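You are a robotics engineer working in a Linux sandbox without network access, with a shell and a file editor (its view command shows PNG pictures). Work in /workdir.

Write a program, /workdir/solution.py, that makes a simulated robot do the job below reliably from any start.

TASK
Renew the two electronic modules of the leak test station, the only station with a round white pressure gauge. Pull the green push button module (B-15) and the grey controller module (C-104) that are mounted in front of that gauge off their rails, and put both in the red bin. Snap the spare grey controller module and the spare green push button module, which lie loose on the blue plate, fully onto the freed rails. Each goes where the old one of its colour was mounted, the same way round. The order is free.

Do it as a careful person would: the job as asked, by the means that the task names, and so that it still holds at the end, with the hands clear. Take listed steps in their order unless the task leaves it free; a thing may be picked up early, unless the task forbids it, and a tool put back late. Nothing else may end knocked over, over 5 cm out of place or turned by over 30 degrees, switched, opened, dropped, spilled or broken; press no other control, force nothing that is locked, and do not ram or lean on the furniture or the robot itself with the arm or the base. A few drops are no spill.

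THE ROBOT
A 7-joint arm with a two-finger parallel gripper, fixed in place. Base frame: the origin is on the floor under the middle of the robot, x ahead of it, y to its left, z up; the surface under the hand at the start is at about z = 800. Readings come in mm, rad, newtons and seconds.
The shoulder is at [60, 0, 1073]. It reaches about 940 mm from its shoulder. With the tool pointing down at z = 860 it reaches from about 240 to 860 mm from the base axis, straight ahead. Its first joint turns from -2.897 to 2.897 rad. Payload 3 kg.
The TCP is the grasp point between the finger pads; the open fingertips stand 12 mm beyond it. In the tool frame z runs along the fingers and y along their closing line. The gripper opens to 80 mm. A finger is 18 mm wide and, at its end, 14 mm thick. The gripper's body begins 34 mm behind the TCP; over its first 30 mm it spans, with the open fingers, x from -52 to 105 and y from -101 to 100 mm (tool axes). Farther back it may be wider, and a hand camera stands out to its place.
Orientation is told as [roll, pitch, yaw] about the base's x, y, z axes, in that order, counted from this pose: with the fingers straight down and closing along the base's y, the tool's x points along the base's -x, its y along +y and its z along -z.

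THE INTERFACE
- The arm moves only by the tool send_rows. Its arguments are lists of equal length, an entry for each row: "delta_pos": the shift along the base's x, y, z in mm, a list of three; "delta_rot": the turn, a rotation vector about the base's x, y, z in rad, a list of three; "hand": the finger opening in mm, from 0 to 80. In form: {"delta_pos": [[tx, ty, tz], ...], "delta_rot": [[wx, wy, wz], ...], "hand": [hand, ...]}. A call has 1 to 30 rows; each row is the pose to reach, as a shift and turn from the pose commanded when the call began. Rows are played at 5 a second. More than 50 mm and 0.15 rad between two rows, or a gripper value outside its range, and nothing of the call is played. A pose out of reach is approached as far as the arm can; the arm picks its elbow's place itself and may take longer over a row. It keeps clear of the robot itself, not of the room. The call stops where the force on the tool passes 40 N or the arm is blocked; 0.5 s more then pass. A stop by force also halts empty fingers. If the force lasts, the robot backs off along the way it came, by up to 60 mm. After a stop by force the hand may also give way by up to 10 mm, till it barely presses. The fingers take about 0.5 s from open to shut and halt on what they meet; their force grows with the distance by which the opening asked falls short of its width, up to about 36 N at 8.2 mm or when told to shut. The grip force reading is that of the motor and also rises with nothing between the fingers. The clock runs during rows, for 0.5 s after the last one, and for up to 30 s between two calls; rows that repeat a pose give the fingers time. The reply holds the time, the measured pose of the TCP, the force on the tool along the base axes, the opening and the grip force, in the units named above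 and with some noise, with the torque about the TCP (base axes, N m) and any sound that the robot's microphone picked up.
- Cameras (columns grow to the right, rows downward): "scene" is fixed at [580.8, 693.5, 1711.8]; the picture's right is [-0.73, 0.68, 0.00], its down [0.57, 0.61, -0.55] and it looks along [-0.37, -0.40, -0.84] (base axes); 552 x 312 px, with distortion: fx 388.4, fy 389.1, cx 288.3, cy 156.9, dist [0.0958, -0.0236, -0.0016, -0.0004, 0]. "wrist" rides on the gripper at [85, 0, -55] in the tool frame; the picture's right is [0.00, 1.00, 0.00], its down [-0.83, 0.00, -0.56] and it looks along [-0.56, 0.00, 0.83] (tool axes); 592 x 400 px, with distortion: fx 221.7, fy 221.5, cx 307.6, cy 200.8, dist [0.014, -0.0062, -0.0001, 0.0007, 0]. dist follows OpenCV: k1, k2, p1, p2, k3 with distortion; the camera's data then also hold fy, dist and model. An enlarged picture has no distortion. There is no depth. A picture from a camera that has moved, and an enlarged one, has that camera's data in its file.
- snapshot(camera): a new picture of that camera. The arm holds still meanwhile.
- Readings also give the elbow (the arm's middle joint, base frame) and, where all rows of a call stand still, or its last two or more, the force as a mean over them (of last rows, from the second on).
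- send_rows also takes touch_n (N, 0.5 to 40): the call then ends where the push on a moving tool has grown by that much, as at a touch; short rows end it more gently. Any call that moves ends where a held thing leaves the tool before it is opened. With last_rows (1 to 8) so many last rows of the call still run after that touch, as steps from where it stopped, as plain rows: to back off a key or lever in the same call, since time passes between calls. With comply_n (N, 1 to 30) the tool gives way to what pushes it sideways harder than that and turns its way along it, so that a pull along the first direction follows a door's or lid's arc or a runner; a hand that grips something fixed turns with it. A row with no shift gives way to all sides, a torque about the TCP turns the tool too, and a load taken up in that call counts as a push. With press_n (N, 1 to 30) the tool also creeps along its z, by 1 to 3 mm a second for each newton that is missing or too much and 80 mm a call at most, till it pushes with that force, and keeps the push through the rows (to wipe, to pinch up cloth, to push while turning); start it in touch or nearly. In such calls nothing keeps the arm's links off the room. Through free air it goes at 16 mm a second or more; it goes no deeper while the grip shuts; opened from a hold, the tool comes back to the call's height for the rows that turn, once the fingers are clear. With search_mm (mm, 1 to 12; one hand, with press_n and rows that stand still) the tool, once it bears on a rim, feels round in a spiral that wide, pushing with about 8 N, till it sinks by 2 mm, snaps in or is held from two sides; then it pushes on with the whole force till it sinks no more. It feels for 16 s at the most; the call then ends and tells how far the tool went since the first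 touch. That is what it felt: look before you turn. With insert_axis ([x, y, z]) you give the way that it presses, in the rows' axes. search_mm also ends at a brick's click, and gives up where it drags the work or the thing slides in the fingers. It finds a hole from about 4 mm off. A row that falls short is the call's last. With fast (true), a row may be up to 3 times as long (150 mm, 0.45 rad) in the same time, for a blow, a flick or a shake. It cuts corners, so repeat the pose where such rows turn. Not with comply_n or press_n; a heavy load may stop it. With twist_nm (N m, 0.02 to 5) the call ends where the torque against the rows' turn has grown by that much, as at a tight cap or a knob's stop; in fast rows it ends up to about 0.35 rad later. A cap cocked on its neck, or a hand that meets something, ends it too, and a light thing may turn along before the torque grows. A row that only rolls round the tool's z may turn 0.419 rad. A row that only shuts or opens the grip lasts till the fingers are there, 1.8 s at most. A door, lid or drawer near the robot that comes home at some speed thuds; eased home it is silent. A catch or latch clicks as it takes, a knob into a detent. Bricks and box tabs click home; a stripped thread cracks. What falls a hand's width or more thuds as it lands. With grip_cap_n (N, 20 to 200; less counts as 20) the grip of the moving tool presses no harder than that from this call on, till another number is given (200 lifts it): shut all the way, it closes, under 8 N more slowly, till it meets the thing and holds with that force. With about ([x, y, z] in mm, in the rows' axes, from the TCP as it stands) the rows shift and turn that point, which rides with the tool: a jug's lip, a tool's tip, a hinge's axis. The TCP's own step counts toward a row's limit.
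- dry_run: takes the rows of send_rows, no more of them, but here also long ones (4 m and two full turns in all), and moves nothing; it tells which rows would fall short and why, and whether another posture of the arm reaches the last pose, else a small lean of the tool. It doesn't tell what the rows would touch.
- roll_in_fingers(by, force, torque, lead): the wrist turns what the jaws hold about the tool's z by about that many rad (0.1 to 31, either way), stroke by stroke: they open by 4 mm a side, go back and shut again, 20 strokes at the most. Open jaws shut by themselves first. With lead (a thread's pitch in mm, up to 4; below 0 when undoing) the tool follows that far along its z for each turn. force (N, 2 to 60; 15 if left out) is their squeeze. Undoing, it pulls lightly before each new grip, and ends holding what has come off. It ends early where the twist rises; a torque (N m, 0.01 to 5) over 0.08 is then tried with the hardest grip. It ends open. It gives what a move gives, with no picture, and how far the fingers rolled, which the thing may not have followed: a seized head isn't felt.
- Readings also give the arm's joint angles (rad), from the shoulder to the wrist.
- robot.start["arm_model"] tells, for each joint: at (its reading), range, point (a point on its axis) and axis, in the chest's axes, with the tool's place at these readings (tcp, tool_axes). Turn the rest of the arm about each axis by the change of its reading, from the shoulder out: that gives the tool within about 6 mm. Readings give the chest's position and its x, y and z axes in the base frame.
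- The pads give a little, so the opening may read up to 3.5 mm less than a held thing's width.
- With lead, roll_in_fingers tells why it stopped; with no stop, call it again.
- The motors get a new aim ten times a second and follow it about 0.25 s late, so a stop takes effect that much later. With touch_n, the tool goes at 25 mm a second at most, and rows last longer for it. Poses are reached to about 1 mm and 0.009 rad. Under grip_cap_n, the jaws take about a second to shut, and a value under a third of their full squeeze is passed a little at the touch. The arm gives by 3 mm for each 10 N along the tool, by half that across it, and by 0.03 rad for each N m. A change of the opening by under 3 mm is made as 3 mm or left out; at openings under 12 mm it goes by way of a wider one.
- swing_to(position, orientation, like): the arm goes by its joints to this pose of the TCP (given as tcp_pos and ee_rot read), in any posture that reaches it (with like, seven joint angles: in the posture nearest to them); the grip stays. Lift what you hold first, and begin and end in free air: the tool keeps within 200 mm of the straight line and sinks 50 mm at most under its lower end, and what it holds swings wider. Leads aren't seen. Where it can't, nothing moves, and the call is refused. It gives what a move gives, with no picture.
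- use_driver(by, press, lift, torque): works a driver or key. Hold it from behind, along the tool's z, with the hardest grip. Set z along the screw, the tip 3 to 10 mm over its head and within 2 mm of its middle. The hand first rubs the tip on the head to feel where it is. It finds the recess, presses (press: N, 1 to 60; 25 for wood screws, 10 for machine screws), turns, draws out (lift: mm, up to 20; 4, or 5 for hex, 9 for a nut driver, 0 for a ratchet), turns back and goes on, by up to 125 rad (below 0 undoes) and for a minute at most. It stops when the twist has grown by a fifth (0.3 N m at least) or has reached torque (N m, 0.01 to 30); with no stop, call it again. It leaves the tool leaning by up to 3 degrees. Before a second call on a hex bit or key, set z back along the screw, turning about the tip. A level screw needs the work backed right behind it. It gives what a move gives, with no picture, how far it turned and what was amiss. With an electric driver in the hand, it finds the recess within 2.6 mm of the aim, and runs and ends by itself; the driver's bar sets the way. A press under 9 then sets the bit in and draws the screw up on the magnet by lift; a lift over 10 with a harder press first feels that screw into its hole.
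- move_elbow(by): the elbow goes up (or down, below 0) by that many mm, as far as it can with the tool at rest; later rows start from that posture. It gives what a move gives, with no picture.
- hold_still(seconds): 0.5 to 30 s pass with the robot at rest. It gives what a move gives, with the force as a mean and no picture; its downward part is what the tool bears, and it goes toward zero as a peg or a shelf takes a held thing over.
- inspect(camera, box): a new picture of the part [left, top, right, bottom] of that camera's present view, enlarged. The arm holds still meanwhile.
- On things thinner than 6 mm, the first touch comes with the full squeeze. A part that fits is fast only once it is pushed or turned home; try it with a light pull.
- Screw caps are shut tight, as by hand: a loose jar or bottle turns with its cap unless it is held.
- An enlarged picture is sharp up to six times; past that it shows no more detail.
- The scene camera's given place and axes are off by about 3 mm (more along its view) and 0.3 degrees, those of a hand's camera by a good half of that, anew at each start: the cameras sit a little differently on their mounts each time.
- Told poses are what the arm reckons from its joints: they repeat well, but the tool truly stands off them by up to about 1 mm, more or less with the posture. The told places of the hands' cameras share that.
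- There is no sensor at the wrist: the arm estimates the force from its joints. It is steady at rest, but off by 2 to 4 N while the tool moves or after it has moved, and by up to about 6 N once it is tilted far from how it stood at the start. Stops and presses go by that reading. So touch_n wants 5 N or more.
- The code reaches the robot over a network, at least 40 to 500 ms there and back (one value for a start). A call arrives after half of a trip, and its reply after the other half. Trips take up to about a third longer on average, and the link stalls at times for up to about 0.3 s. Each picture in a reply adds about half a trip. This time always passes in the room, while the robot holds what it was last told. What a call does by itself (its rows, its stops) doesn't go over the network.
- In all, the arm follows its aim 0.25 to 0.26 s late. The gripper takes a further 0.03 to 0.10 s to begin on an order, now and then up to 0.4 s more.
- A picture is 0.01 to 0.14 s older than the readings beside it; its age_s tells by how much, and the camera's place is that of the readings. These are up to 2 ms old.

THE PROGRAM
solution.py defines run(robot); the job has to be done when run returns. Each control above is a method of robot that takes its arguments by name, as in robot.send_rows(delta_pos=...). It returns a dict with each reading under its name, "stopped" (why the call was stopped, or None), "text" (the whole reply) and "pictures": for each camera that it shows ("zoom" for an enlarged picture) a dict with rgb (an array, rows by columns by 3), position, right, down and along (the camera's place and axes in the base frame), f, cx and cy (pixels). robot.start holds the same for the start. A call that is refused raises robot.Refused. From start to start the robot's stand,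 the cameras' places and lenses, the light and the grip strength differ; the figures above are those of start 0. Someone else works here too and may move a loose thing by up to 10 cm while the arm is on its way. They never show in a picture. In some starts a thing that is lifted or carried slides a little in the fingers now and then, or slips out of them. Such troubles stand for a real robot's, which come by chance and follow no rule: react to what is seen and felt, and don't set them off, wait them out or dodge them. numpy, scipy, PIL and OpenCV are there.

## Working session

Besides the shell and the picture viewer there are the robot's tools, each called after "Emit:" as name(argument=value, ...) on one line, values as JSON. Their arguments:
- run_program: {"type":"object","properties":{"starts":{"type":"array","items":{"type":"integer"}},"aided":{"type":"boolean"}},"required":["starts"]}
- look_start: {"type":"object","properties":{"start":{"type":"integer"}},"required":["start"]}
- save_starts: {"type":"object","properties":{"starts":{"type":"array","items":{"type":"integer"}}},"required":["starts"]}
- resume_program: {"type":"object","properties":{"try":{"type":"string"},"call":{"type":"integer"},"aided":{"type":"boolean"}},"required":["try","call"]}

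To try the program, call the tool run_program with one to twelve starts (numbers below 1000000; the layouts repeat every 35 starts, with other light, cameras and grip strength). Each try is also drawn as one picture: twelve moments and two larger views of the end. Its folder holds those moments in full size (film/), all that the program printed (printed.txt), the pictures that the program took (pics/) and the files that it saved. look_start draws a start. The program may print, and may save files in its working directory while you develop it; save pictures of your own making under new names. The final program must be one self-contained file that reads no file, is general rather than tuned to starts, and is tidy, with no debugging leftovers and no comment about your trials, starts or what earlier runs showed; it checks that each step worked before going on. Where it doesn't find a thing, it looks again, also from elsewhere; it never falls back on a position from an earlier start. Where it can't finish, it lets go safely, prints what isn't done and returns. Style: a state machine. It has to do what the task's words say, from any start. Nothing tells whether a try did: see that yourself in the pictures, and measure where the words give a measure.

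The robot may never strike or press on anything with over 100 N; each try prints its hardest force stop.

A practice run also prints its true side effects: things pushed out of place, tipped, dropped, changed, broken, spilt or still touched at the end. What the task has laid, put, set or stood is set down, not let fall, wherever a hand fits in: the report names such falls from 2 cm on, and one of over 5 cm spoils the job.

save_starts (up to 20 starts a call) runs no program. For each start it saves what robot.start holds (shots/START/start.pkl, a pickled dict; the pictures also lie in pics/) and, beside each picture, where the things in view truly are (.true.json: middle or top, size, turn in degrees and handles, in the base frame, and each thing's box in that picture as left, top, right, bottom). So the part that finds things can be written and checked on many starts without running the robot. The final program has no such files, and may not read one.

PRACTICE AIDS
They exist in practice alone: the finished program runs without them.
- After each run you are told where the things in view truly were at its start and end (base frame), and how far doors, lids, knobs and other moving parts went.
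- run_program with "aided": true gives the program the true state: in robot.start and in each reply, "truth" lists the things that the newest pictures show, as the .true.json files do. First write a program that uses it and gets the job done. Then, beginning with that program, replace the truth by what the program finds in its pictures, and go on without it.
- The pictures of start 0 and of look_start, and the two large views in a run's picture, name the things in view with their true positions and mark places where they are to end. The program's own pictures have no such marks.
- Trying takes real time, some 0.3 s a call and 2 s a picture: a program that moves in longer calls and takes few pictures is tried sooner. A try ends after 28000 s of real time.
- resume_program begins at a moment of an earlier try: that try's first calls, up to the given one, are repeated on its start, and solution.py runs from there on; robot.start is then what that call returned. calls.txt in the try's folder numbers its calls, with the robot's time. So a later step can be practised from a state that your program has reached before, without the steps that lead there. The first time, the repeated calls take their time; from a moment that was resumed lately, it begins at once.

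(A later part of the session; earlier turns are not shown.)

View /workdir/tmp/a.png

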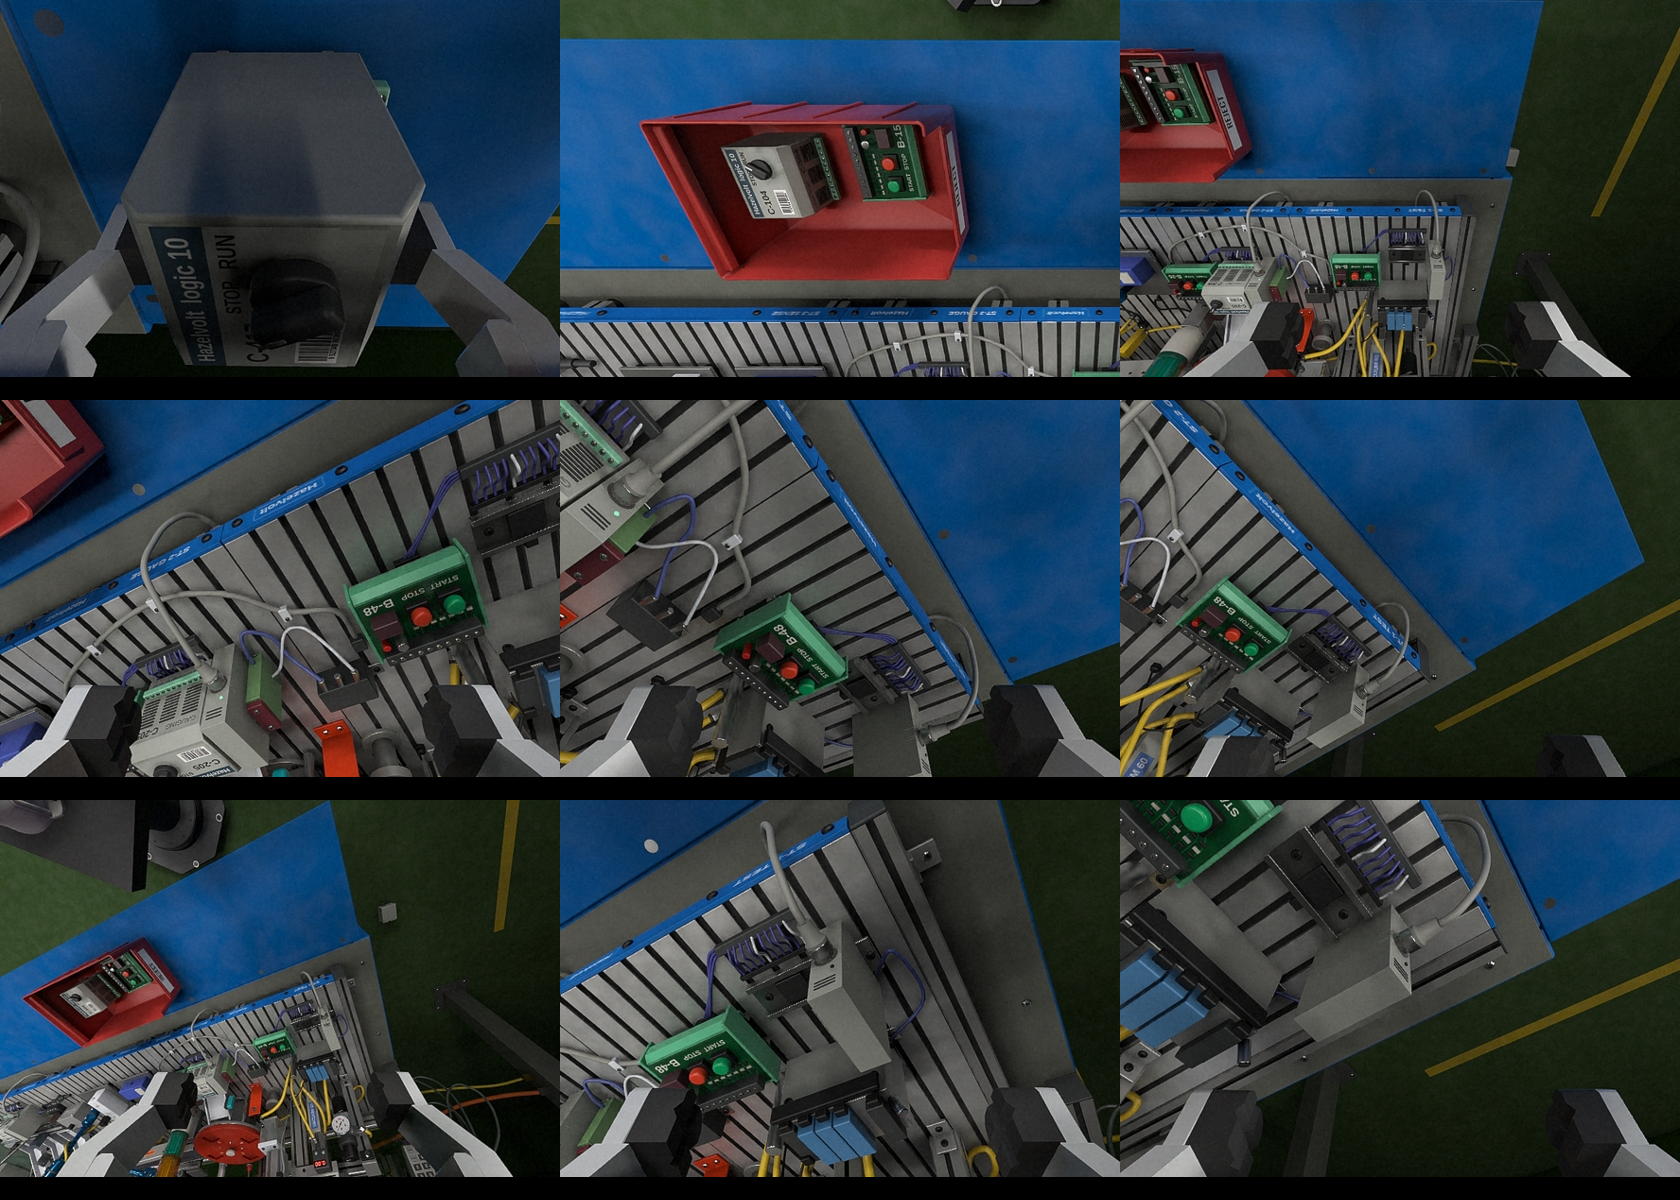

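```bash
cd /workdir; cp solution.py final_039.py; cp -r dev dev_bak_039; cat > solution.py <<'E'
import numpy as np
from PIL import Image
def run(robot):
    s = robot.start
    print(s['text'][:900])
    for k in range(4):
        r = robot.snapshot(camera='scene')
        print(r.get('time_s'), [(t['name'], t.get('middle'), t.get('tilt')) for t in r.get('truth', []) if 'spare' in t.get('name', '') and 'module' in t.get('name', '')])
E
```

```text
(no output)
```

Emit:
resume_program(try="039_start145", call=120, aided=true)

```text
start 145: the program ran to its end; ended at 246 s after 4 calls; force stops 0; side effects: controller spare tipped; controller spare on the floor; picture: runs/040_start145/film.png
truly, at the start (base frame, mm): push button module middle [342.0, 636.0, 901.0], turned -45.0 degrees; reject bin middle [357.0, 244.0, 862.0], turned -135.0 degrees; leak test controller rail middle [263.0, 688.0, 878.0], turned -45.0 degrees; controller module middle [259.0, 684.0, 917.0], turned -45.0 degrees; gauging run switch middle [514.0, 485.0, 963.0], turned to 70.0 degrees (shut 0.0, open 70.0); gauging data plug middle [443.0, 502.0, 917.0], turned -45.0 degrees; spare stop button middle [213.0, 411.0, 843.0], slid to -0.0 (shut 0.0, open 3.0); gauging data cable middle [383.0, 460.0, 855.0]; spare start button middle [196.0, 427.0, 843.0], slid to -0.0 (shut 0.0, open 3.0); spare run switch middle [128.0, 503.0, 887.0], turned to 0.0 degrees (shut 0.0, open 70.0); controller module middle [504.0, 496.0, 917.0], turned -45.0 degrees; push button module middle [219.0, 417.0, 825.0], turned -45.0 degrees; leak test stop button middle [336.0, 630.0, 920.0], slid to -0.0 (shut 0.0, open 3.0); gauging start button middle [549.0, 449.0, 920.0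], slid to -0.0 (shut 0.0, open 3.0); leak test run switch middle [269.0, 673.0, 963.0], turned to 70.0 degrees (shut 0.0, open 70.0); gauging stop button middle [566.0, 433.0, 920.0], slid to -0.0 (shut 0.0, open 3.0)
truly, at the end (base frame, mm): leak test button rail middle [344.0, 639.0, 878.0], turned -45.0 degrees; push button module middle [312.0, 258.0, 829.0], turned -133.0 degrees; reject bin middle [357.0, 244.0, 862.0], turned -135.0 degrees; leak test controller rail middle [263.0, 688.0, 878.0], turned -45.0 degrees; controller module middle [390.0, 195.0, 845.0], turned -134.0 degrees; leak test data plug middle [198.0, 690.0, 917.0], turned -45.0 degrees; spare start button middle [319.0, 647.0, 920.0], slid to -0.0 (shut 0.0, open 3.0); leak test data cable middle [180.0, 653.0, 847.0]; spare stop button middle [336.0, 630.0, 920.0], slid to -0.0 (shut 0.0, open 3.0); push button module middle [342.0, 636.0, 901.0], turned -45.0 degrees; gauging data cable middle [383.0, 460.0, 855.0]; valve lead middle [427.0, 722.0, 939.0]; pressure knob middle [411.0, 841.0, 1080.0], turned to 225.0 degrees (shut 0.0, open 270.0); switch lead middle [517.0, 736.0, 993.0]; leak test start button middle [322.0, 281.0, 848.0], slid to -0.0 (shut 0.0, open 3.0); leak test stop button middle [306.0, 264.0, 848.0], slid to -0.0 (shut 0.0, open 3.0)
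truly, parts that move: gauging run switch turns from 0 (shut) to 70 (open) degrees: 70 at the start, 70 to 70 on the way, 70 at the end; spare stop button slides from 0 (shut) to 3 (open) mm: -0 at the start, -0 to -0 on the way, -0 at the end; spare start button slides from 0 (shut) to 3 (open) mm: -0 at the start, -0 to -0 on the way, -0 at the end; spare run switch turns from 0 (shut) to 70 (open) degrees: 0 at the start, 0 to 0 on the way, 0 at the end; leak test stop button slides from 0 (shut) to 3 (open) mm: -0 at the start, -0 to -0 on the way, -0 at the end; gauging start button slides from 0 (shut) to 3 (open) mm: -0 at the start, -0 to -0 on the way, -0 at the end; leak test run switch turns from 0 (shut) to 70 (open) degrees: 70 at the start, 70 to 70 on the way, 70 at the end; gauging stop button slides from 0 (shut) to 3 (open) mm: -0 at the start, -0 to -0 on the way, -0 at the end
time_s: 245.6
tcp_pos: [175.4, 582.2, 1020.5]
ee_rot: [-0.005, 0.007, 2.354]
wrist_force: [1.0, -0.7, -0.8]
mean force: [0.93, -0.67, -0.77]
torque: [0.12, 0.22, 0.2]
gripper_width: 52.9
gripper_force: 0.0
joint angles: [1.311, 0.183, 0.07, 1.967, -0.026, 0.991, -0.962]
elbow: [89.8, 136.0, 1369.1]
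joints allow a turn about the tool's z of: [2.967, -2.618]
chest position: [-0.1, -0.1, 1073.0]
chest axes: [[1.0, 0.0, 0.0], [0.0, 1.0, 0.0], [0.0, 0.0, 1.0]]
heard: thud, thud
None []
None []
None []
None []
```

```bash
cd /workdir; cp final_039.py solution.py; md5sum solution.py
```

```text
e88459a79a094a061d553fc0432d88c2  solution.py
```

Emit:
run_program(starts=[152,153,154,155,156,157,158,159,160,161,162,163])

```text
start 152: the program ran to its end; ended at 389 s after 168 calls; force stops 0; side effects: none; picture: runs/041_start152/film.png
truly, at the start (base frame, mm): leak test button rail middle [344.0, 568.0, 878.0], turned -45.0 degrees; push button module middle [342.0, 565.0, 901.0], turned -45.0 degrees; reject bin middle [357.0, 173.0, 862.0], turned -135.0 degrees; controller module middle [259.0, 614.0, 917.0], turned -45.0 degrees; leak test run switch middle [269.0, 602.0, 963.0], turned to 70.0 degrees (shut 0.0, open 70.0); leak test data plug middle [198.0, 620.0, 917.0], turned -45.0 degrees; spare run switch middle [128.0, 432.0, 887.0], turned to 0.0 degrees (shut 0.0, open 70.0); leak test data cable middle [180.0, 582.0, 847.0]; controller module middle [118.0, 443.0, 841.0], turned -45.0 degrees; leak test start button middle [319.0, 576.0, 920.0], slid to -0.0 (shut 0.0, open 3.0); leak test stop button middle [336.0, 559.0, 920.0], slid to -0.0 (shut 0.0, open 3.0); spare start button middle [196.0, 356.0, 843.0], slid to -0.0 (shut 0.0, open 3.0); spare stop button middle [213.0, 340.0, 843.0], slid to -0.0 (shut 0.0, open 3.0); pressure knob middle [411.0, 770.0, 1080.0], turned to 225.0 degrees (shut 0.0, open 270.0); push button module middle [219.0, 346.0, 825.0], turned -45.0 degrees; valve lead middle [427.0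, 652.0, 939.0]
truly, at the end (base frame, mm): leak test button rail middle [344.0, 568.0, 878.0], turned -45.0 degrees; push button module middle [304.0, 193.0, 829.0], turned -133.0 degrees; reject bin middle [357.0, 173.0, 862.0], turned -135.0 degrees; leak test controller rail middle [263.0, 618.0, 878.0], turned -45.0 degrees; controller module middle [374.0, 153.0, 845.0], turned -135.0 degrees; spare run switch middle [268.0, 603.0, 963.0], turned to 0.0 degrees (shut 0.0, open 70.0); leak test stop button middle [298.0, 199.0, 848.0], slid to -0.0 (shut 0.0, open 3.0); leak test start button middle [314.0, 216.0, 848.0], slid to -0.0 (shut 0.0, open 3.0); leak test run switch middle [363.0, 143.0, 891.0], turned to 70.0 degrees (shut 0.0, open 70.0); spare stop button middle [335.0, 560.0, 919.0], slid to -0.0 (shut 0.0, open 3.0); spare start button middle [319.0, 576.0, 919.0], slid to -0.0 (shut 0.0, open 3.0); gauging data plug middle [443.0, 432.0, 917.0], turned -45.0 degrees; leak test data plug middle [198.0, 620.0, 917.0], turned -45.0 degrees; gauging data cable middle [383.0, 389.0, 855.0]
truly, parts that move: leak test run switch turns from 0 (shut) to 70 (open) degrees: 70 at the start, 70 to 70 on the way, 70 at the end; spare run switch turns from 0 (shut) to 70 (open) degrees: 0 at the start, 0 to 0 on the way, 0 at the end; leak test start button slides from 0 (shut) to 3 (open) mm: -0 at the start, -0 to -0 on the way, -0 at the end; leak test stop button slides from 0 (shut) to 3 (open) mm: -0 at the start, -0 to -0 on the way, -0 at the end; spare start button slides from 0 (shut) to 3 (open) mm: -0 at the start, -0 to -0 on the way, -0 at the end; spare stop button slides from 0 (shut) to 3 (open) mm: -0 at the start, -0 to -0 on the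 way, -0 at the end; pressure knob turns from 0 (shut) to 270 (open) degrees: 225 at the start, 225 to 225 on the way, 225 at the end; gauging run switch turns from 0 (shut) to 70 (open) degrees: 70 at the start, 70 to 70 on the way, 70 at the end
The spare controller module slipped out of the fingers.
Both modules are renewed.

start 153: the program ran to its end; ended at 318 s after 144 calls; force stops 0; side effects: none; picture: runs/041_start153/film.png
truly, at the start (base frame, mm): leak test button rail middle [344.0, 639.0, 878.0], turned -45.0 degrees; push button module middle [342.0, 636.0, 901.0], turned -45.0 degrees; reject bin middle [357.0, 244.0, 862.0], turned -135.0 degrees; controller module middle [259.0, 684.0, 917.0], turned -45.0 degrees; gauging run switch middle [514.0, 485.0, 963.0], turned to 70.0 degrees (shut 0.0, open 70.0); light sensor stand middle [664.0, 384.0, 1021.0], turned -45.0 degrees; gauging stop button middle [566.0, 433.0, 920.0], slid to -0.0 (shut 0.0, open 3.0); gauging start button middle [549.0, 449.0, 920.0], slid to -0.0 (shut 0.0, open 3.0); push button module middle [572.0, 439.0, 901.0], turned -45.0 degrees; controller module middle [504.0, 496.0, 917.0], turned -45.0 degrees; gauging data plug middle [443.0, 502.0, 917.0], turned -45.0 degrees; metal sensor stand middle [774.0, 233.0, 1032.0], turned -45.0 degrees; gauging data cable middle [383.0, 460.0, 855.0]; light sensor stand lead middle [721.0, 432.0, 879.0]; spare stop button middle [213.0, 411.0, 843.0], slid to -0.0 (shut 0.0, open 3.0)
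truly, at the end (base frame, mm): push button module middle [304.0, 264.0, 829.0], turned -134.0 degrees; reject bin middle [357.0, 244.0, 862.0], turned -135.0 degrees; leak test controller rail middle [263.0, 688.0, 878.0], turned -45.0 degrees; controller module middle [381.0, 221.0, 845.0], turned 45.0 degrees; spare run switch middle [268.0, 673.0, 963.0], turned to 0.0 degrees (shut 0.0, open 70.0); leak test stop button middle [297.0, 270.0, 848.0], slid to -0.0 (shut 0.0, open 3.0); leak test start button middle [313.0, 286.0, 848.0], slid to -0.0 (shut 0.0, open 3.0); leak test run switch middle [392.0, 231.0, 891.0], turned to 70.0 degrees (shut 0.0, open 70.0); spare stop button middle [335.0, 630.0, 919.0], slid to -0.0 (shut 0.0, open 3.0); gauging data plug middle [443.0, 502.0, 917.0], turned -45.0 degrees; spare start button middle [319.0, 647.0, 919.0], slid to -0.0 (shut 0.0, open 3.0); leak test data plug middle [198.0, 690.0, 917.0], turned -45.0 degrees; gauging data cable middle [383.0, 460.0, 855.0]
truly, parts that move: gauging run switch turns from 0 (shut) to 70 (open) degrees: 70 at the start, 70 to 70 on the way, 70 at the end; gauging stop button slides from 0 (shut) to 3 (open) mm: -0 at the start, -0 to -0 on the way, -0 at the end; gauging start button slides from 0 (shut) to 3 (open) mm: -0 at the start, -0 to -0 on the way, -0 at the end; spare stop button slides from 0 (shut) to 3 (open) mm: -0 at the start, -0 to -0 on the way, -0 at the end; leak test run switch turns from 0 (shut) to 70 (open) degrees: 70 at the start, 70 to 70 on the way, 70 at the end; leak test stop button slides from 0 (shut) to 3 (open) mm: -0 at the start, -0 to -0 on the way, -0 at the end; leak test start button slides from 0 (shut) to 3 (open) mm: -0 at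 the start, -0 to -0 on the way, -0 at the end; pressure knob turns from 0 (shut) to 270 (open) degrees: 225 at the start, 225 to 225 on the way, 225 at the end
Both modules are renewed.

start 154: the program ran to its end; ended at 336 s after 139 calls; force stops 0; side effects: none; picture: runs/041_start154/film.png
truly, at the start (base frame, mm): push button module middle [692.0, 108.0, 901.0], turned -90.0 degrees; reject bin middle [425.0, -180.0, 862.0], turned -180.0 degrees; controller module middle [667.0, 200.0, 917.0], turned -90.0 degrees; spare run switch middle [446.0, 165.0, 887.0], turned to 0.0 degrees (shut 0.0, open 70.0); leak test run switch middle [666.0, 185.0, 963.0], turned to 70.0 degrees (shut 0.0, open 70.0); spare start button middle [441.0, 63.0, 843.0], slid to -0.0 (shut 0.0, open 3.0); spare stop button middle [441.0, 40.0, 843.0], slid to -0.0 (shut 0.0, open 3.0); leak test stop button middle [683.0, 108.0, 920.0], slid to -0.0 (shut 0.0, open 3.0); leak test start button middle [683.0, 131.0, 920.0], slid to -0.0 (shut 0.0, open 3.0); leak test data plug middle [628.0, 248.0, 917.0], turned -90.0 degrees; controller module middle [447.0, 180.0, 841.0], turned -90.0 degrees; push button module middle [449.0, 40.0, 825.0], turned -90.0 degrees; gauging data plug middle [668.0, -58.0, 917.0], turned -90.0 degrees; gauging data cable middle [596.0, -45.0, 855.0]; leak test data cable middle [589.0, 234.0, 847.0]; gauging run switch middle [706.0, -121.0, 963.0], turned to 70.0 degrees (shut 0.0, open 70.0)
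truly, at the end (base frame, mm): push button module middle [403.0, -131.0, 829.0], turned -179.0 degrees; reject bin middle [425.0, -180.0, 862.0], turned 180.0 degrees; leak test controller rail middle [673.0, 201.0, 878.0], turned -90.0 degrees; controller module middle [422.0, -228.0, 845.0], turned -179.0 degrees; spare run switch middle [666.0, 186.0, 963.0], turned to 0.0 degrees (shut 0.0, open 70.0); leak test stop button middle [403.0, -122.0, 848.0], slid to -0.0 (shut 0.0, open 3.0); leak test start button middle [426.0, -121.0, 848.0], slid to -0.0 (shut 0.0, open 3.0); spare stop button middle [683.0, 108.0, 919.0], slid to -0.0 (shut 0.0, open 3.0); gauging data plug middle [668.0, -58.0, 917.0], turned -90.0 degrees; spare start button middle [683.0, 131.0, 919.0], slid to -0.0 (shut 0.0, open 3.0); leak test run switch middle [407.0, -227.0, 891.0], turned to 70.0 degrees (shut 0.0, open 70.0); gauging data cable middle [596.0, -45.0, 855.0]; leak test data plug middle [628.0, 248.0, 917.0], turned -90.0 degrees
truly, parts that move: spare run switch turns from 0 (shut) to 70 (open) degrees: 0 at the start, 0 to 0 on the way, 0 at the end; leak test run switch turns from 0 (shut) to 70 (open) degrees: 70 at the start, 70 to 70 on the way, 70 at the end; spare start button slides from 0 (shut) to 3 (open) mm: -0 at the start, -0 to -0 on the way, -0 at the end; spare stop button slides from 0 (shut) to 3 (open) mm: -0 at the start, -0 to -0 on the way, -0 at the end; leak test stop button slides from 0 (shut) to 3 (open) mm: -0 at the start, -0 to -0 on the way, -0 at the end; leak test start button slides from 0 (shut) to 3 (open) mm: -0 at the start, -0 to -0 on the way, -0 at the end; gauging run switch turns from 0 (shut) to 70 (open) degrees: 70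 at the start, 70 to 70 on the way, 70 at the end; pressure knob turns from 0 (shut) to 270 (open) degrees: 225 at the start, 225 to 225 on the way, 225 at the end
Both modules are renewed.

start 155: the program ran to its end; ended at 411 s after 163 calls; force stops 0; side effects: none; picture: runs/041_start155/film.png
truly, at the start (base frame, mm): leak test button rail middle [380.0, 603.0, 878.0], turned -45.0 degrees; push button module middle [377.0, 601.0, 901.0], turned -45.0 degrees; reject bin middle [392.0, 209.0, 862.0], turned -135.0 degrees; leak test controller rail middle [299.0, 653.0, 878.0], turned -45.0 degrees; controller module middle [295.0, 649.0, 917.0], turned -45.0 degrees; gauging run switch middle [549.0, 449.0, 963.0], turned to 70.0 degrees (shut 0.0, open 70.0); gauging data plug middle [478.0, 467.0, 917.0], turned -45.0 degrees; controller module middle [539.0, 461.0, 917.0], turned -45.0 degrees; gauging data cable middle [418.0, 425.0, 855.0]; gauging start button middle [585.0, 414.0, 920.0], slid to -0.0 (shut 0.0, open 3.0); gauging stop button middle [601.0, 397.0, 920.0], slid to -0.0 (shut 0.0, open 3.0); spare stop button middle [248.0, 375.0, 843.0], slid to -0.0 (shut 0.0, open 3.0); push button module middle [607.0, 403.0, 901.0], turned -45.0 degrees; spare start button middle [232.0, 392.0, 843.0], slid to -0.0 (shut 0.0, open 3.0); push button module middle [254.0, 381.0, 825.0], turned -45.0 degrees; light sensor stand middle [700.0, 349.0, 1021.0], turned -45.0 degrees
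truly, at the end (base frame, mm): push button module middle [352.0, 229.0, 829.0], turned -134.0 degrees; reject bin middle [393.0, 209.0, 862.0], turned -135.0 degrees; leak test controller rail middle [299.0, 653.0, 878.0], turned -45.0 degrees; controller module middle [430.0, 168.0, 845.0], turned -133.0 degrees; spare run switch middle [304.0, 638.0, 963.0], turned to 0.0 degrees (shut 0.0, open 70.0); leak test stop button middle [346.0, 235.0, 848.0], slid to -0.0 (shut 0.0, open 3.0); leak test start button middle [362.0, 251.0, 848.0], slid to -0.0 (shut 0.0, open 3.0); spare stop button middle [371.0, 595.0, 919.0], slid to -0.0 (shut 0.0, open 3.0); spare start button middle [355.0, 611.0, 919.0], slid to -0.0 (shut 0.0, open 3.0); gauging data plug middle [478.0, 467.0, 917.0], turned -45.0 degrees; leak test data plug middle [233.0, 655.0, 917.0], turned -45.0 degrees; gauging data cable middle [418.0, 425.0, 855.0]
truly, parts that move: gauging run switch turns from 0 (shut) to 70 (open) degrees: 70 at the start, 70 to 70 on the way, 70 at the end; gauging start button slides from 0 (shut) to 3 (open) mm: -0 at the start, -0 to -0 on the way, -0 at the end; gauging stop button slides from 0 (shut) to 3 (open) mm: -0 at the start, -0 to -0 on the way, -0 at the end; spare stop button slides from 0 (shut) to 3 (open) mm: -0 at the start, -0 to -0 on the way, -0 at the end; spare start button slides from 0 (shut) to 3 (open) mm: -0 at the start, -0 to -0 on the way, -0 at the end; leak test run switch turns from 0 (shut) to 70 (open) degrees: 70 at the start, 70 to 70 on the way, 70 at the end; leak test start button slides from 0 (shut) to 3 (open) mm: -0 at the start, -0 to -0 on the way, -0 at the end; leak test stop button slides from 0 (shut) to 3 (open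) mm: -0 at the start, -0 to -0 on the way, -0 at the end
The old push button module slipped out of the fingers.
Both modules are renewed.

start 156: the program ran to its end; ended at 282 s after 139 calls; force stops 0; side effects: none; picture: runs/041_start156/film.png
truly, at the start (base frame, mm): leak test button rail middle [344.0, 568.0, 878.0], turned -45.0 degrees; push button module middle [342.0, 565.0, 901.0], turned -45.0 degrees; reject bin middle [357.0, 173.0, 862.0], turned -135.0 degrees; leak test controller rail middle [263.0, 618.0, 878.0], turned -45.0 degrees; controller module middle [259.0, 613.0, 917.0], turned -45.0 degrees; gauging run switch middle [514.0, 414.0, 963.0], turned to 70.0 degrees (shut 0.0, open 70.0); gauging data plug middle [443.0, 431.0, 917.0], turned -45.0 degrees; gauging start button middle [549.0, 378.0, 920.0], slid to -0.0 (shut 0.0, open 3.0); gauging stop button middle [566.0, 362.0, 920.0], slid to -0.0 (shut 0.0, open 3.0); controller module middle [504.0, 425.0, 917.0], turned -45.0 degrees; light sensor stand middle [664.0, 314.0, 1021.0], turned -45.0 degrees; gauging data cable middle [383.0, 389.0, 855.0]; push button module middle [572.0, 368.0, 901.0], turned -45.0 degrees; spare stop button middle [213.0, 340.0, 843.0], slid to -0.0 (shut 0.0, open 3.0); spare start button middle [197.0, 356.0, 843.0], slid to -0.0 (shut 0.0, open 3.0); push button module middle [219.0, 346.0, 825.0], turned -45.0 degrees
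truly, at the end (base frame, mm): push button module middle [305.0, 192.0, 829.0], turned -134.0 degrees; reject bin middle [357.0, 173.0, 862.0], turned -135.0 degrees; leak test controller rail middle [263.0, 618.0, 878.0], turned -45.0 degrees; controller module middle [375.0, 152.0, 845.0], turned -134.0 degrees; spare run switch middle [268.0, 603.0, 963.0], turned to 0.0 degrees (shut 0.0, open 70.0); leak test stop button middle [299.0, 198.0, 848.0], slid to -0.0 (shut 0.0, open 3.0); leak test start button middle [315.0, 215.0, 848.0], slid to -0.0 (shut 0.0, open 3.0); leak test run switch middle [364.0, 142.0, 891.0], turned to 70.0 degrees (shut 0.0, open 70.0); spare stop button middle [336.0, 560.0, 919.0], slid to -0.0 (shut 0.0, open 3.0); gauging data plug middle [443.0, 431.0, 917.0], turned -45.0 degrees; spare start button middle [319.0, 576.0, 919.0], slid to -0.0 (shut 0.0, open 3.0); leak test data plug middle [198.0, 619.0, 917.0], turned -45.0 degrees; gauging data cable middle [383.0, 389.0, 855.0]
truly, parts that move: gauging run switch turns from 0 (shut) to 70 (open) degrees: 70 at the start, 70 to 70 on the way, 70 at the end; gauging start button slides from 0 (shut) to 3 (open) mm: -0 at the start, -0 to -0 on the way, -0 at the end; gauging stop button slides from 0 (shut) to 3 (open) mm: -0 at the start, -0 to -0 on the way, -0 at the end; spare stop button slides from 0 (shut) to 3 (open) mm: -0 at the start, -0 to -0 on the way, -0 at the end; spare start button slides from 0 (shut) to 3 (open) mm: -0 at the start, -0 to -0 on the way, -0 at the end; leak test run switch turns from 0 (shut) to 70 (open) degrees: 70 at the start, 70 to 70 on the way, 70 at the end; leak test start button slides from 0 (shut) to 3 (open) mm: -0 at the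 start, -0 to -0 on the way, -0 at the end; leak test stop button slides from 0 (shut) to 3 (open) mm: -0 at the start, -0 to -0 on the way, -0 at the end
Both modules are renewed.

start 157: the program ran to its end; ended at 433 s after 93 calls; force stops 0; side effects: buttons spare tipped; picture: runs/041_start157/film.png
truly, at the start (base frame, mm): leak test button rail middle [344.0, 639.0, 878.0], turned -45.0 degrees; push button module middle [342.0, 636.0, 901.0], turned -45.0 degrees; reject bin middle [357.0, 244.0, 862.0], turned -135.0 degrees; controller module middle [259.0, 684.0, 917.0], turned -45.0 degrees; spare run switch middle [128.0, 503.0, 887.0], turned to 0.0 degrees (shut 0.0, open 70.0); controller module middle [118.0, 514.0, 841.0], turned -45.0 degrees; spare start button middle [197.0, 427.0, 843.0], slid to -0.0 (shut 0.0, open 3.0); spare stop button middle [213.0, 411.0, 843.0], slid to -0.0 (shut 0.0, open 3.0); push button module middle [219.0, 417.0, 825.0], turned -45.0 degrees; leak test run switch middle [269.0, 673.0, 963.0], turned to 70.0 degrees (shut 0.0, open 70.0); leak test data plug middle [198.0, 690.0, 917.0], turned -45.0 degrees; leak test data cable middle [180.0, 653.0, 847.0]; leak test start button middle [320.0, 646.0, 920.0], slid to -0.0 (shut 0.0, open 3.0); leak test stop button middle [336.0, 630.0, 920.0], slid to -0.0 (shut 0.0, open 3.0)
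truly, at the end (base frame, mm): leak test button rail middle [344.0, 639.0, 878.0], turned -45.0 degrees; push button module middle [305.0, 263.0, 829.0], turned -132.0 degrees; reject bin middle [355.0, 242.0, 862.0], turned -135.0 degrees; controller module middle [259.0, 684.0, 917.0], turned -45.0 degrees; spare run switch middle [128.0, 503.0, 887.0], turned to 0.0 degrees (shut 0.0, open 70.0); leak test run switch middle [269.0, 673.0, 963.0], turned to 70.0 degrees (shut 0.0, open 70.0); controller module middle [118.0, 514.0, 841.0], turned -45.0 degrees; leak test stop button middle [299.0, 268.0, 848.0], slid to -0.0 (shut 0.0, open 3.0); leak test start button middle [314.0, 285.0, 848.0], slid to -0.0 (shut 0.0, open 3.0); gauging data plug middle [443.0, 502.0, 917.0], turned -45.0 degrees; leak test data plug middle [198.0, 690.0, 917.0], turned -45.0 degrees; gauging data cable middle [383.0, 460.0, 855.0]
truly, parts that move: spare run switch turns from 0 (shut) to 70 (open) degrees: 0 at the start, 0 to 0 on the way, 0 at the end; spare start button slides from 0 (shut) to 3 (open) mm: -0 at the start, -0 to -0 on the way, -0 at the end; spare stop button slides from 0 (shut) to 3 (open) mm: -0 at the start, -0 to 0.1 on the way, 0.1 at the end; leak test run switch turns from 0 (shut) to 70 (open) degrees: 70 at the start, 70 to 70 on the way, 70 at the end; leak test start button slides from 0 (shut) to 3 (open) mm: -0 at the start, -0 to -0 on the way, -0 at the end; leak test stop button slides from 0 (shut) to 3 (open) mm: -0 at the start, -0 to -0 on the way, -0 at the end; pressure knob turns from 0 (shut) to 270 (open) degrees: 225 at the start, 225 to 225 on the way, 225 at the end; gauging run switch turns from 0 (shut) to 70 (open) degrees: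 70 at the start, 70 to 70 on the way, 70 at the end
The spare push button module slipped out of the fingers.
Giving up: the spare push button module was not found again.
Not done: the spare push button module is not on its rail.
Not done: the old controller module is not in the bin.
Not done: the spare controller module is not on its rail.

start 158: the program ran to its end; ended at 316 s after 144 calls; force stops 0; side effects: none; picture: runs/041_start158/film.png
truly, at the start (base frame, mm): push button module middle [692.0, 108.0, 901.0], turned -90.0 degrees; reject bin middle [425.0, -180.0, 862.0], turned 180.0 degrees; controller module middle [667.0, 200.0, 917.0], turned -90.0 degrees; spare run switch middle [446.0, 165.0, 887.0], turned to 0.0 degrees (shut 0.0, open 70.0); spare start button middle [441.0, 63.0, 843.0], slid to -0.0 (shut 0.0, open 3.0); spare stop button middle [441.0, 40.0, 843.0], slid to -0.0 (shut 0.0, open 3.0); controller module middle [447.0, 180.0, 841.0], turned -90.0 degrees; push button module middle [450.0, 40.0, 825.0], turned -90.0 degrees; leak test run switch middle [666.0, 185.0, 963.0], turned to 70.0 degrees (shut 0.0, open 70.0); leak test data plug middle [628.0, 248.0, 917.0], turned -90.0 degrees; leak test stop button middle [683.0, 108.0, 920.0], slid to -0.0 (shut 0.0, open 3.0); leak test start button middle [683.0, 131.0, 920.0], slid to -0.0 (shut 0.0, open 3.0); leak test data cable middle [589.0, 234.0, 847.0]; gauging data cable middle [596.0, -45.0, 855.0]; gauging data plug middle [668.0, -58.0, 917.0], turned -90.0 degrees; gauging run switch middle [706.0, -121.0, 963.0], turned to 70.0 degrees (shut 0.0, open 70.0)
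truly, at the end (base frame, mm): push button module middle [403.0, -130.0, 829.0], turned -179.0 degrees; reject bin middle [425.0, -180.0, 862.0], turned 180.0 degrees; leak test controller rail middle [673.0, 200.0, 878.0], turned -90.0 degrees; controller module middle [423.0, -230.0, 845.0], turned 180.0 degrees; spare run switch middle [666.0, 187.0, 963.0], turned to 0.0 degrees (shut 0.0, open 70.0); leak test stop button middle [403.0, -122.0, 848.0], slid to -0.0 (shut 0.0, open 3.0); leak test start button middle [426.0, -121.0, 848.0], slid to -0.0 (shut 0.0, open 3.0); spare stop button middle [683.0, 108.0, 919.0], slid to -0.0 (shut 0.0, open 3.0); gauging data plug middle [668.0, -58.0, 917.0], turned -90.0 degrees; spare start button middle [683.0, 131.0, 919.0], slid to -0.0 (shut 0.0, open 3.0); leak test run switch middle [408.0, -229.0, 891.0], turned to 70.0 degrees (shut 0.0, open 70.0); leak test data plug middle [628.0, 248.0, 917.0], turned -90.0 degrees; gauging data cable middle [596.0, -45.0, 855.0]
truly, parts that move: spare run switch turns from 0 (shut) to 70 (open) degrees: 0 at the start, 0 to 0 on the way, 0 at the end; spare start button slides from 0 (shut) to 3 (open) mm: -0 at the start, -0 to -0 on the way, -0 at the end; spare stop button slides from 0 (shut) to 3 (open) mm: -0 at the start, -0 to -0 on the way, -0 at the end; leak test run switch turns from 0 (shut) to 70 (open) degrees: 70 at the start, 70 to 70 on the way, 70 at the end; leak test stop button slides from 0 (shut) to 3 (open) mm: -0 at the start, -0 to -0 on the way, -0 at the end; leak test start button slides from 0 (shut) to 3 (open) mm: -0 at the start, -0 to -0 on the way, -0 at the end; gauging run switch turns from 0 (shut) to 70 (open) degrees: 70 at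 the start, 70 to 70 on the way, 70 at the end; pressure knob turns from 0 (shut) to 270 (open) degrees: 225 at the start, 225 to 225 on the way, 225 at the end
Both modules are renewed.

start 159: the program ran to its end; ended at 287 s after 141 calls; force stops 0; side effects: none; picture: runs/041_start159/film.png
truly, at the start (base frame, mm): leak test button rail middle [379.0, 603.0, 878.0], turned -45.0 degrees; push button module middle [377.0, 601.0, 901.0], turned -45.0 degrees; reject bin middle [392.0, 209.0, 862.0], turned -135.0 degrees; controller module middle [294.0, 649.0, 917.0], turned -45.0 degrees; spare run switch middle [163.0, 467.0, 887.0], turned to 0.0 degrees (shut 0.0, open 70.0); leak test data plug middle [233.0, 655.0, 917.0], turned -45.0 degrees; leak test run switch middle [304.0, 638.0, 963.0], turned to 70.0 degrees (shut 0.0, open 70.0); controller module middle [153.0, 479.0, 841.0], turned -45.0 degrees; leak test data cable middle [215.0, 617.0, 847.0]; leak test start button middle [355.0, 611.0, 920.0], slid to -0.0 (shut 0.0, open 3.0); spare start button middle [232.0, 392.0, 843.0], slid to -0.0 (shut 0.0, open 3.0); leak test stop button middle [371.0, 595.0, 920.0], slid to -0.0 (shut 0.0, open 3.0)
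truly, at the end (base frame, mm): leak test button rail middle [379.0, 603.0, 878.0], turned -45.0 degrees; push button module middle [348.0, 223.0, 829.0], turned -134.0 degrees; reject bin middle [392.0, 209.0, 862.0], turned -135.0 degrees; leak test controller rail middle [298.0, 653.0, 878.0], turned -45.0 degrees; controller module middle [430.0, 157.0, 845.0], turned -134.0 degrees; spare run switch middle [303.0, 638.0, 963.0], turned to 0.0 degrees (shut 0.0, open 70.0); leak test stop button middle [342.0, 229.0, 848.0], slid to -0.0 (shut 0.0, open 3.0); leak test start button middle [358.0, 246.0, 848.0], slid to -0.0 (shut 0.0, open 3.0); spare stop button middle [371.0, 595.0, 920.0], slid to -0.0 (shut 0.0, open 3.0); gauging data plug middle [478.0, 467.0, 917.0], turned -45.0 degrees; spare start button middle [354.0, 612.0, 920.0], slid to -0.0 (shut 0.0, open 3.0); gauging data cable middle [418.0, 425.0, 855.0]; leak test data plug middle [233.0, 655.0, 917.0], turned -45.0 degrees
truly, parts that move: spare run switch turns from 0 (shut) to 70 (open) degrees: 0 at the start, 0 to 0 on the way, 0 at the end; leak test run switch turns from 0 (shut) to 70 (open) degrees: 70 at the start, 70 to 70 on the way, 70 at the end; leak test start button slides from 0 (shut) to 3 (open) mm: -0 at the start, -0 to -0 on the way, -0 at the end; spare start button slides from 0 (shut) to 3 (open) mm: -0 at the start, -0 to -0 on the way, -0 at the end; leak test stop button slides from 0 (shut) to 3 (open) mm: -0 at the start, -0 to -0 on the way, -0 at the end; pressure knob turns from 0 (shut) to 270 (open) degrees: 225 at the start, 225 to 225 on the way, 225 at the end; test ram slides from 0 (shut) to 36 (open) mm: -0 at the start, -0 to -0 on the way, -0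 at the end; gauging run switch turns from 0 (shut) to 70 (open) degrees: 70 at the start, 70 to 70 on the way, 70 at the end
Both modules are renewed.

start 160: the program ran to its end; ended at 295 s after 143 calls; force stops 0; side effects: none; picture: runs/041_start160/film.png
truly, at the start (base frame, mm): leak test button rail middle [344.0, 639.0, 878.0], turned -45.0 degrees; push button module middle [342.0, 636.0, 901.0], turned -45.0 degrees; reject bin middle [357.0, 244.0, 862.0], turned -135.0 degrees; controller module middle [259.0, 684.0, 917.0], turned -45.0 degrees; spare run switch middle [128.0, 503.0, 887.0], turned to 0.0 degrees (shut 0.0, open 70.0); controller module middle [118.0, 514.0, 841.0], turned -45.0 degrees; spare start button middle [197.0, 427.0, 843.0], slid to -0.0 (shut 0.0, open 3.0); leak test run switch middle [269.0, 673.0, 963.0], turned to 70.0 degrees (shut 0.0, open 70.0); spare stop button middle [213.0, 411.0, 843.0], slid to -0.0 (shut 0.0, open 3.0); leak test data plug middle [198.0, 690.0, 917.0], turned -45.0 degrees; push button module middle [219.0, 417.0, 825.0], turned -45.0 degrees; leak test start button middle [320.0, 646.0, 920.0], slid to -0.0 (shut 0.0, open 3.0); leak test stop button middle [336.0, 630.0, 920.0], slid to -0.0 (shut 0.0, open 3.0); leak test data cable middle [180.0, 653.0, 847.0]; gauging data cable middle [383.0, 460.0, 855.0]; gauging data plug middle [443.0, 502.0, 917.0], turned -45.0 degrees
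truly, at the end (base frame, mm): leak test button rail middle [344.0, 639.0, 878.0], turned -45.0 degrees; push button module middle [305.0, 263.0, 829.0], turned -134.0 degrees; reject bin middle [357.0, 244.0, 862.0], turned -135.0 degrees; leak test controller rail middle [263.0, 688.0, 878.0], turned -45.0 degrees; controller module middle [384.0, 232.0, 845.0], turned 45.0 degrees; spare run switch middle [268.0, 673.0, 963.0], turned to 0.0 degrees (shut 0.0, open 70.0); leak test stop button middle [298.0, 269.0, 848.0], slid to -0.0 (shut 0.0, open 3.0); leak test start button middle [314.0, 285.0, 848.0], slid to -0.0 (shut 0.0, open 3.0); leak test run switch middle [395.0, 242.0, 891.0], turned to 70.0 degrees (shut 0.0, open 70.0); spare stop button middle [336.0, 630.0, 919.0], slid to -0.0 (shut 0.0, open 3.0); gauging data plug middle [443.0, 502.0, 917.0], turned -45.0 degrees; spare start button middle [319.0, 646.0, 919.0], slid to -0.0 (shut 0.0, open 3.0); gauging data cable middle [383.0, 460.0, 855.0]; leak test data plug middle [198.0, 690.0, 917.0], turned -45.0 degrees
truly, parts that move: spare run switch turns from 0 (shut) to 70 (open) degrees: 0 at the start, 0 to 0 on the way, 0 at the end; spare start button slides from 0 (shut) to 3 (open) mm: -0 at the start, -0 to -0 on the way, -0 at the end; leak test run switch turns from 0 (shut) to 70 (open) degrees: 70 at the start, 70 to 70 on the way, 70 at the end; spare stop button slides from 0 (shut) to 3 (open) mm: -0 at the start, -0 to -0 on the way, -0 at the end; leak test start button slides from 0 (shut) to 3 (open) mm: -0 at the start, -0 to -0 on the way, -0 at the end; leak test stop button slides from 0 (shut) to 3 (open) mm: -0 at the start, -0 to -0 on the way, -0 at the end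; pressure knob turns from 0 (shut) to 270 (open) degrees: 225 at the start, 225 to 225 on the way, 225 at the end; gauging run switch turns from 0 (shut) to 70 (open) degrees: 70 at the start, 70 to 70 on the way, 70 at the end
Both modules are renewed.

start 161: the program ran to its end; ended at 479 s after 204 calls; force stops 0; side effects: none; picture: runs/041_start161/film.png
truly, at the start (base frame, mm): leak test button rail middle [695.0, 108.0, 878.0], turned -90.0 degrees; push button module middle [692.0, 108.0, 901.0], turned -90.0 degrees; reject bin middle [425.0, -180.0, 862.0], turned -180.0 degrees; leak test controller rail middle [673.0, 201.0, 878.0], turned -90.0 degrees; controller module middle [667.0, 200.0, 917.0], turned -90.0 degrees; gauging run switch middle [706.0, -121.0, 963.0], turned to 70.0 degrees (shut 0.0, open 70.0); gauging stop button middle [706.0, -194.0, 920.0], slid to -0.0 (shut 0.0, open 3.0); gauging start button middle [706.0, -171.0, 920.0], slid to -0.0 (shut 0.0, open 3.0); light sensor stand middle [742.0, -298.0, 1021.0], turned -90.0 degrees; gauging data plug middle [668.0, -58.0, 917.0], turned -90.0 degrees; controller module middle [707.0, -106.0, 917.0], turned -90.0 degrees; push button module middle [715.0, -194.0, 901.0], turned -90.0 degrees; gauging data cable middle [596.0, -45.0, 855.0]; metal sensor stand middle [712.0, -483.0, 1032.0], turned -90.0 degrees; spare stop button middle [441.0, 40.0, 843.0], slid to -0.0 (shut 0.0, open 3.0)
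truly, at the end (base frame, mm): push button module middle [403.0, -129.0, 829.0], turned -178.0 degrees; reject bin middle [425.0, -180.0, 862.0], turned 180.0 degrees; leak test controller rail middle [673.0, 201.0, 878.0], turned -90.0 degrees; controller module middle [429.0, -231.0, 845.0], turned -179.0 degrees; spare run switch middle [666.0, 186.0, 963.0], turned to 0.0 degrees (shut 0.0, open 70.0); leak test stop button middle [403.0, -121.0, 848.0], slid to -0.0 (shut 0.0, open 3.0); leak test start button middle [426.0, -120.0, 848.0], slid to -0.0 (shut 0.0, open 3.0); spare stop button middle [683.0, 108.0, 919.0], slid to -0.0 (shut 0.0, open 3.0); gauging data plug middle [668.0, -58.0, 917.0], turned -90.0 degrees; spare start button middle [683.0, 131.0, 919.0], slid to -0.0 (shut 0.0, open 3.0); leak test data plug middle [628.0, 248.0, 917.0], turned -90.0 degrees; gauging data cable middle [596.0, -45.0, 855.0]; leak test run switch middle [414.0, -230.0, 891.0], turned to 70.0 degrees (shut 0.0, open 70.0)
truly, parts that move: gauging run switch turns from 0 (shut) to 70 (open) degrees: 70 at the start, 70 to 70 on the way, 70 at the end; gauging stop button slides from 0 (shut) to 3 (open) mm: -0 at the start, -0 to -0 on the way, -0 at the end; gauging start button slides from 0 (shut) to 3 (open) mm: -0 at the start, -0 to -0 on the way, -0 at the end; spare stop button slides from 0 (shut) to 3 (open) mm: -0 at the start, -0 to -0 on the way, -0 at the end; leak test run switch turns from 0 (shut) to 70 (open) degrees: 70 at the start, 70 to 70 on the way, 70 at the end; leak test start button slides from 0 (shut) to 3 (open) mm: -0 at the start, -0 to -0 on the way, -0 at the end; leak test stop button slides from 0 (shut) to 3 (open) mm: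 -0 at the start, -0 to -0 on the way, -0 at the end; pressure knob turns from 0 (shut) to 270 (open) degrees: 225 at the start, 225 to 225 on the way, 225 at the end
The spare controller module slipped out of the fingers.
Both modules are renewed.

start 162: the program ran to its end; ended at 338 s after 140 calls; force stops 0; side effects: none; picture: runs/041_start162/film.png
truly, at the start (base frame, mm): leak test button rail middle [379.0, 603.0, 878.0], turned -45.0 degrees; push button module middle [377.0, 601.0, 901.0], turned -45.0 degrees; reject bin middle [392.0, 209.0, 862.0], turned -135.0 degrees; leak test controller rail middle [298.0, 653.0, 878.0], turned -45.0 degrees; controller module middle [294.0, 649.0, 917.0], turned -45.0 degrees; gauging run switch middle [549.0, 450.0, 963.0], turned to 70.0 degrees (shut 0.0, open 70.0); gauging data plug middle [478.0, 467.0, 917.0], turned -45.0 degrees; spare stop button middle [248.0, 376.0, 843.0], slid to -0.0 (shut 0.0, open 3.0); gauging data cable middle [418.0, 425.0, 855.0]; spare start button middle [232.0, 392.0, 843.0], slid to -0.0 (shut 0.0, open 3.0); controller module middle [539.0, 461.0, 917.0], turned -45.0 degrees; push button module middle [254.0, 382.0, 825.0], turned -45.0 degrees; gauging start button middle [585.0, 414.0, 920.0], slid to -0.0 (shut 0.0, open 3.0); gauging stop button middle [601.0, 398.0, 920.0], slid to -0.0 (shut 0.0, open 3.0); spare run switch middle [163.0, 467.0, 887.0], turned to 0.0 degrees (shut 0.0, open 70.0); push button module middle [607.0, 404.0, 901.0], turned -45.0 degrees
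truly, at the end (base frame, mm): push button module middle [340.0, 228.0, 829.0], turned -134.0 degrees; reject bin middle [392.0, 209.0, 862.0], turned -135.0 degrees; leak test controller rail middle [298.0, 653.0, 878.0], turned -45.0 degrees; controller module middle [416.0, 186.0, 845.0], turned 45.0 degrees; spare run switch middle [303.0, 638.0, 963.0], turned to 0.0 degrees (shut 0.0, open 70.0); leak test stop button middle [334.0, 234.0, 848.0], slid to -0.0 (shut 0.0, open 3.0); leak test start button middle [350.0, 250.0, 848.0], slid to -0.0 (shut 0.0, open 3.0); leak test run switch middle [428.0, 196.0, 891.0], turned to 70.0 degrees (shut 0.0, open 70.0); spare stop button middle [371.0, 595.0, 919.0], slid to -0.0 (shut 0.0, open 3.0); gauging data plug middle [478.0, 467.0, 917.0], turned -45.0 degrees; spare start button middle [355.0, 611.0, 919.0], slid to -0.0 (shut 0.0, open 3.0); gauging data cable middle [418.0, 425.0, 855.0]; leak test data plug middle [233.0, 655.0, 917.0], turned -45.0 degrees
truly, parts that move: gauging run switch turns from 0 (shut) to 70 (open) degrees: 70 at the start, 70 to 70 on the way, 70 at the end; spare stop button slides from 0 (shut) to 3 (open) mm: -0 at the start, -0 to -0 on the way, -0 at the end; spare start button slides from 0 (shut) to 3 (open) mm: -0 at the start, -0 to -0 on the way, -0 at the end; gauging start button slides from 0 (shut) to 3 (open) mm: -0 at the start, -0 to -0 on the way, -0 at the end; gauging stop button slides from 0 (shut) to 3 (open) mm: -0 at the start, -0 to -0 on the way, -0 at the end; spare run switch turns from 0 (shut) to 70 (open) degrees: 0 at the start, 0 to 0 on the way, 0 at the end; leak test run switch turns from 0 (shut) to 70 (open) degrees: 70 at the start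, 70 to 70 on the way, 70 at the end; leak test start button slides from 0 (shut) to 3 (open) mm: -0 at the start, -0 to -0 on the way, -0 at the end
Both modules are renewed.

start 163: the program ran to its end; ended at 321 s after 141 calls; force stops 0; side effects: none; picture: runs/041_start163/film.png
truly, at the start (base frame, mm): push button module middle [692.0, 108.0, 901.0], turned -90.0 degrees; reject bin middle [425.0, -180.0, 862.0], turned 180.0 degrees; controller module middle [667.0, 200.0, 917.0], turned -90.0 degrees; spare run switch middle [446.0, 165.0, 887.0], turned to 0.0 degrees (shut 0.0, open 70.0); controller module middle [447.0, 180.0, 841.0], turned -90.0 degrees; spare start button middle [441.0, 63.0, 843.0], slid to -0.0 (shut 0.0, open 3.0); spare stop button middle [441.0, 40.0, 843.0], slid to -0.0 (shut 0.0, open 3.0); leak test data plug middle [628.0, 248.0, 917.0], turned -90.0 degrees; leak test run switch middle [666.0, 185.0, 963.0], turned to 70.0 degrees (shut 0.0, open 70.0); push button module middle [450.0, 40.0, 825.0], turned -90.0 degrees; leak test data cable middle [589.0, 234.0, 847.0]; leak test start button middle [683.0, 131.0, 920.0], slid to -0.0 (shut 0.0, open 3.0); leak test stop button middle [683.0, 108.0, 920.0], slid to -0.0 (shut 0.0, open 3.0)
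truly, at the end (base frame, mm): push button module middle [403.0, -137.0, 829.0], turned -178.0 degrees; reject bin middle [425.0, -180.0, 862.0], turned 180.0 degrees; leak test controller rail middle [673.0, 200.0, 878.0], turned -90.0 degrees; controller module middle [411.0, -229.0, 845.0], turned -178.0 degrees; spare run switch middle [667.0, 186.0, 963.0], turned to 0.0 degrees (shut 0.0, open 70.0); leak test stop button middle [403.0, -129.0, 848.0], slid to -0.0 (shut 0.0, open 3.0); leak test start button middle [426.0, -128.0, 848.0], slid to -0.0 (shut 0.0, open 3.0); spare stop button middle [683.0, 108.0, 919.0], slid to -0.0 (shut 0.0, open 3.0); gauging data plug middle [668.0, -58.0, 917.0], turned -90.0 degrees; spare start button middle [683.0, 131.0, 919.0], slid to -0.0 (shut 0.0, open 3.0); leak test run switch middle [396.0, -229.0, 891.0], turned to 70.0 degrees (shut 0.0, open 70.0); leak test data plug middle [628.0, 248.0, 917.0], turned -90.0 degrees; gauging data cable middle [596.0, -45.0, 855.0]
truly, parts that move: spare run switch turns from 0 (shut) to 70 (open) degrees: 0 at the start, 0 to 0 on the way, 0 at the end; spare start button slides from 0 (shut) to 3 (open) mm: -0 at the start, -0 to -0 on the way, -0 at the end; spare stop button slides from 0 (shut) to 3 (open) mm: -0 at the start, -0 to -0 on the way, -0 at the end; leak test run switch turns from 0 (shut) to 70 (open) degrees: 70 at the start, 70 to 70 on the way, 70 at the end; leak test start button slides from 0 (shut) to 3 (open) mm: -0 at the start, -0 to -0 on the way, -0 at the end; leak test stop button slides from 0 (shut) to 3 (open) mm: -0 at the start, -0 to -0 on the way, -0 at the end; pressure knob turns from 0 (shut) to 270 (open) degrees: 225 at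 the start, 225 to 225 on the way, 225 at the end; gauging run switch turns from 0 (shut) to 70 (open) degrees: 70 at the start, 70 to 70 on the way, 70 at the end
Both modules are renewed.
```

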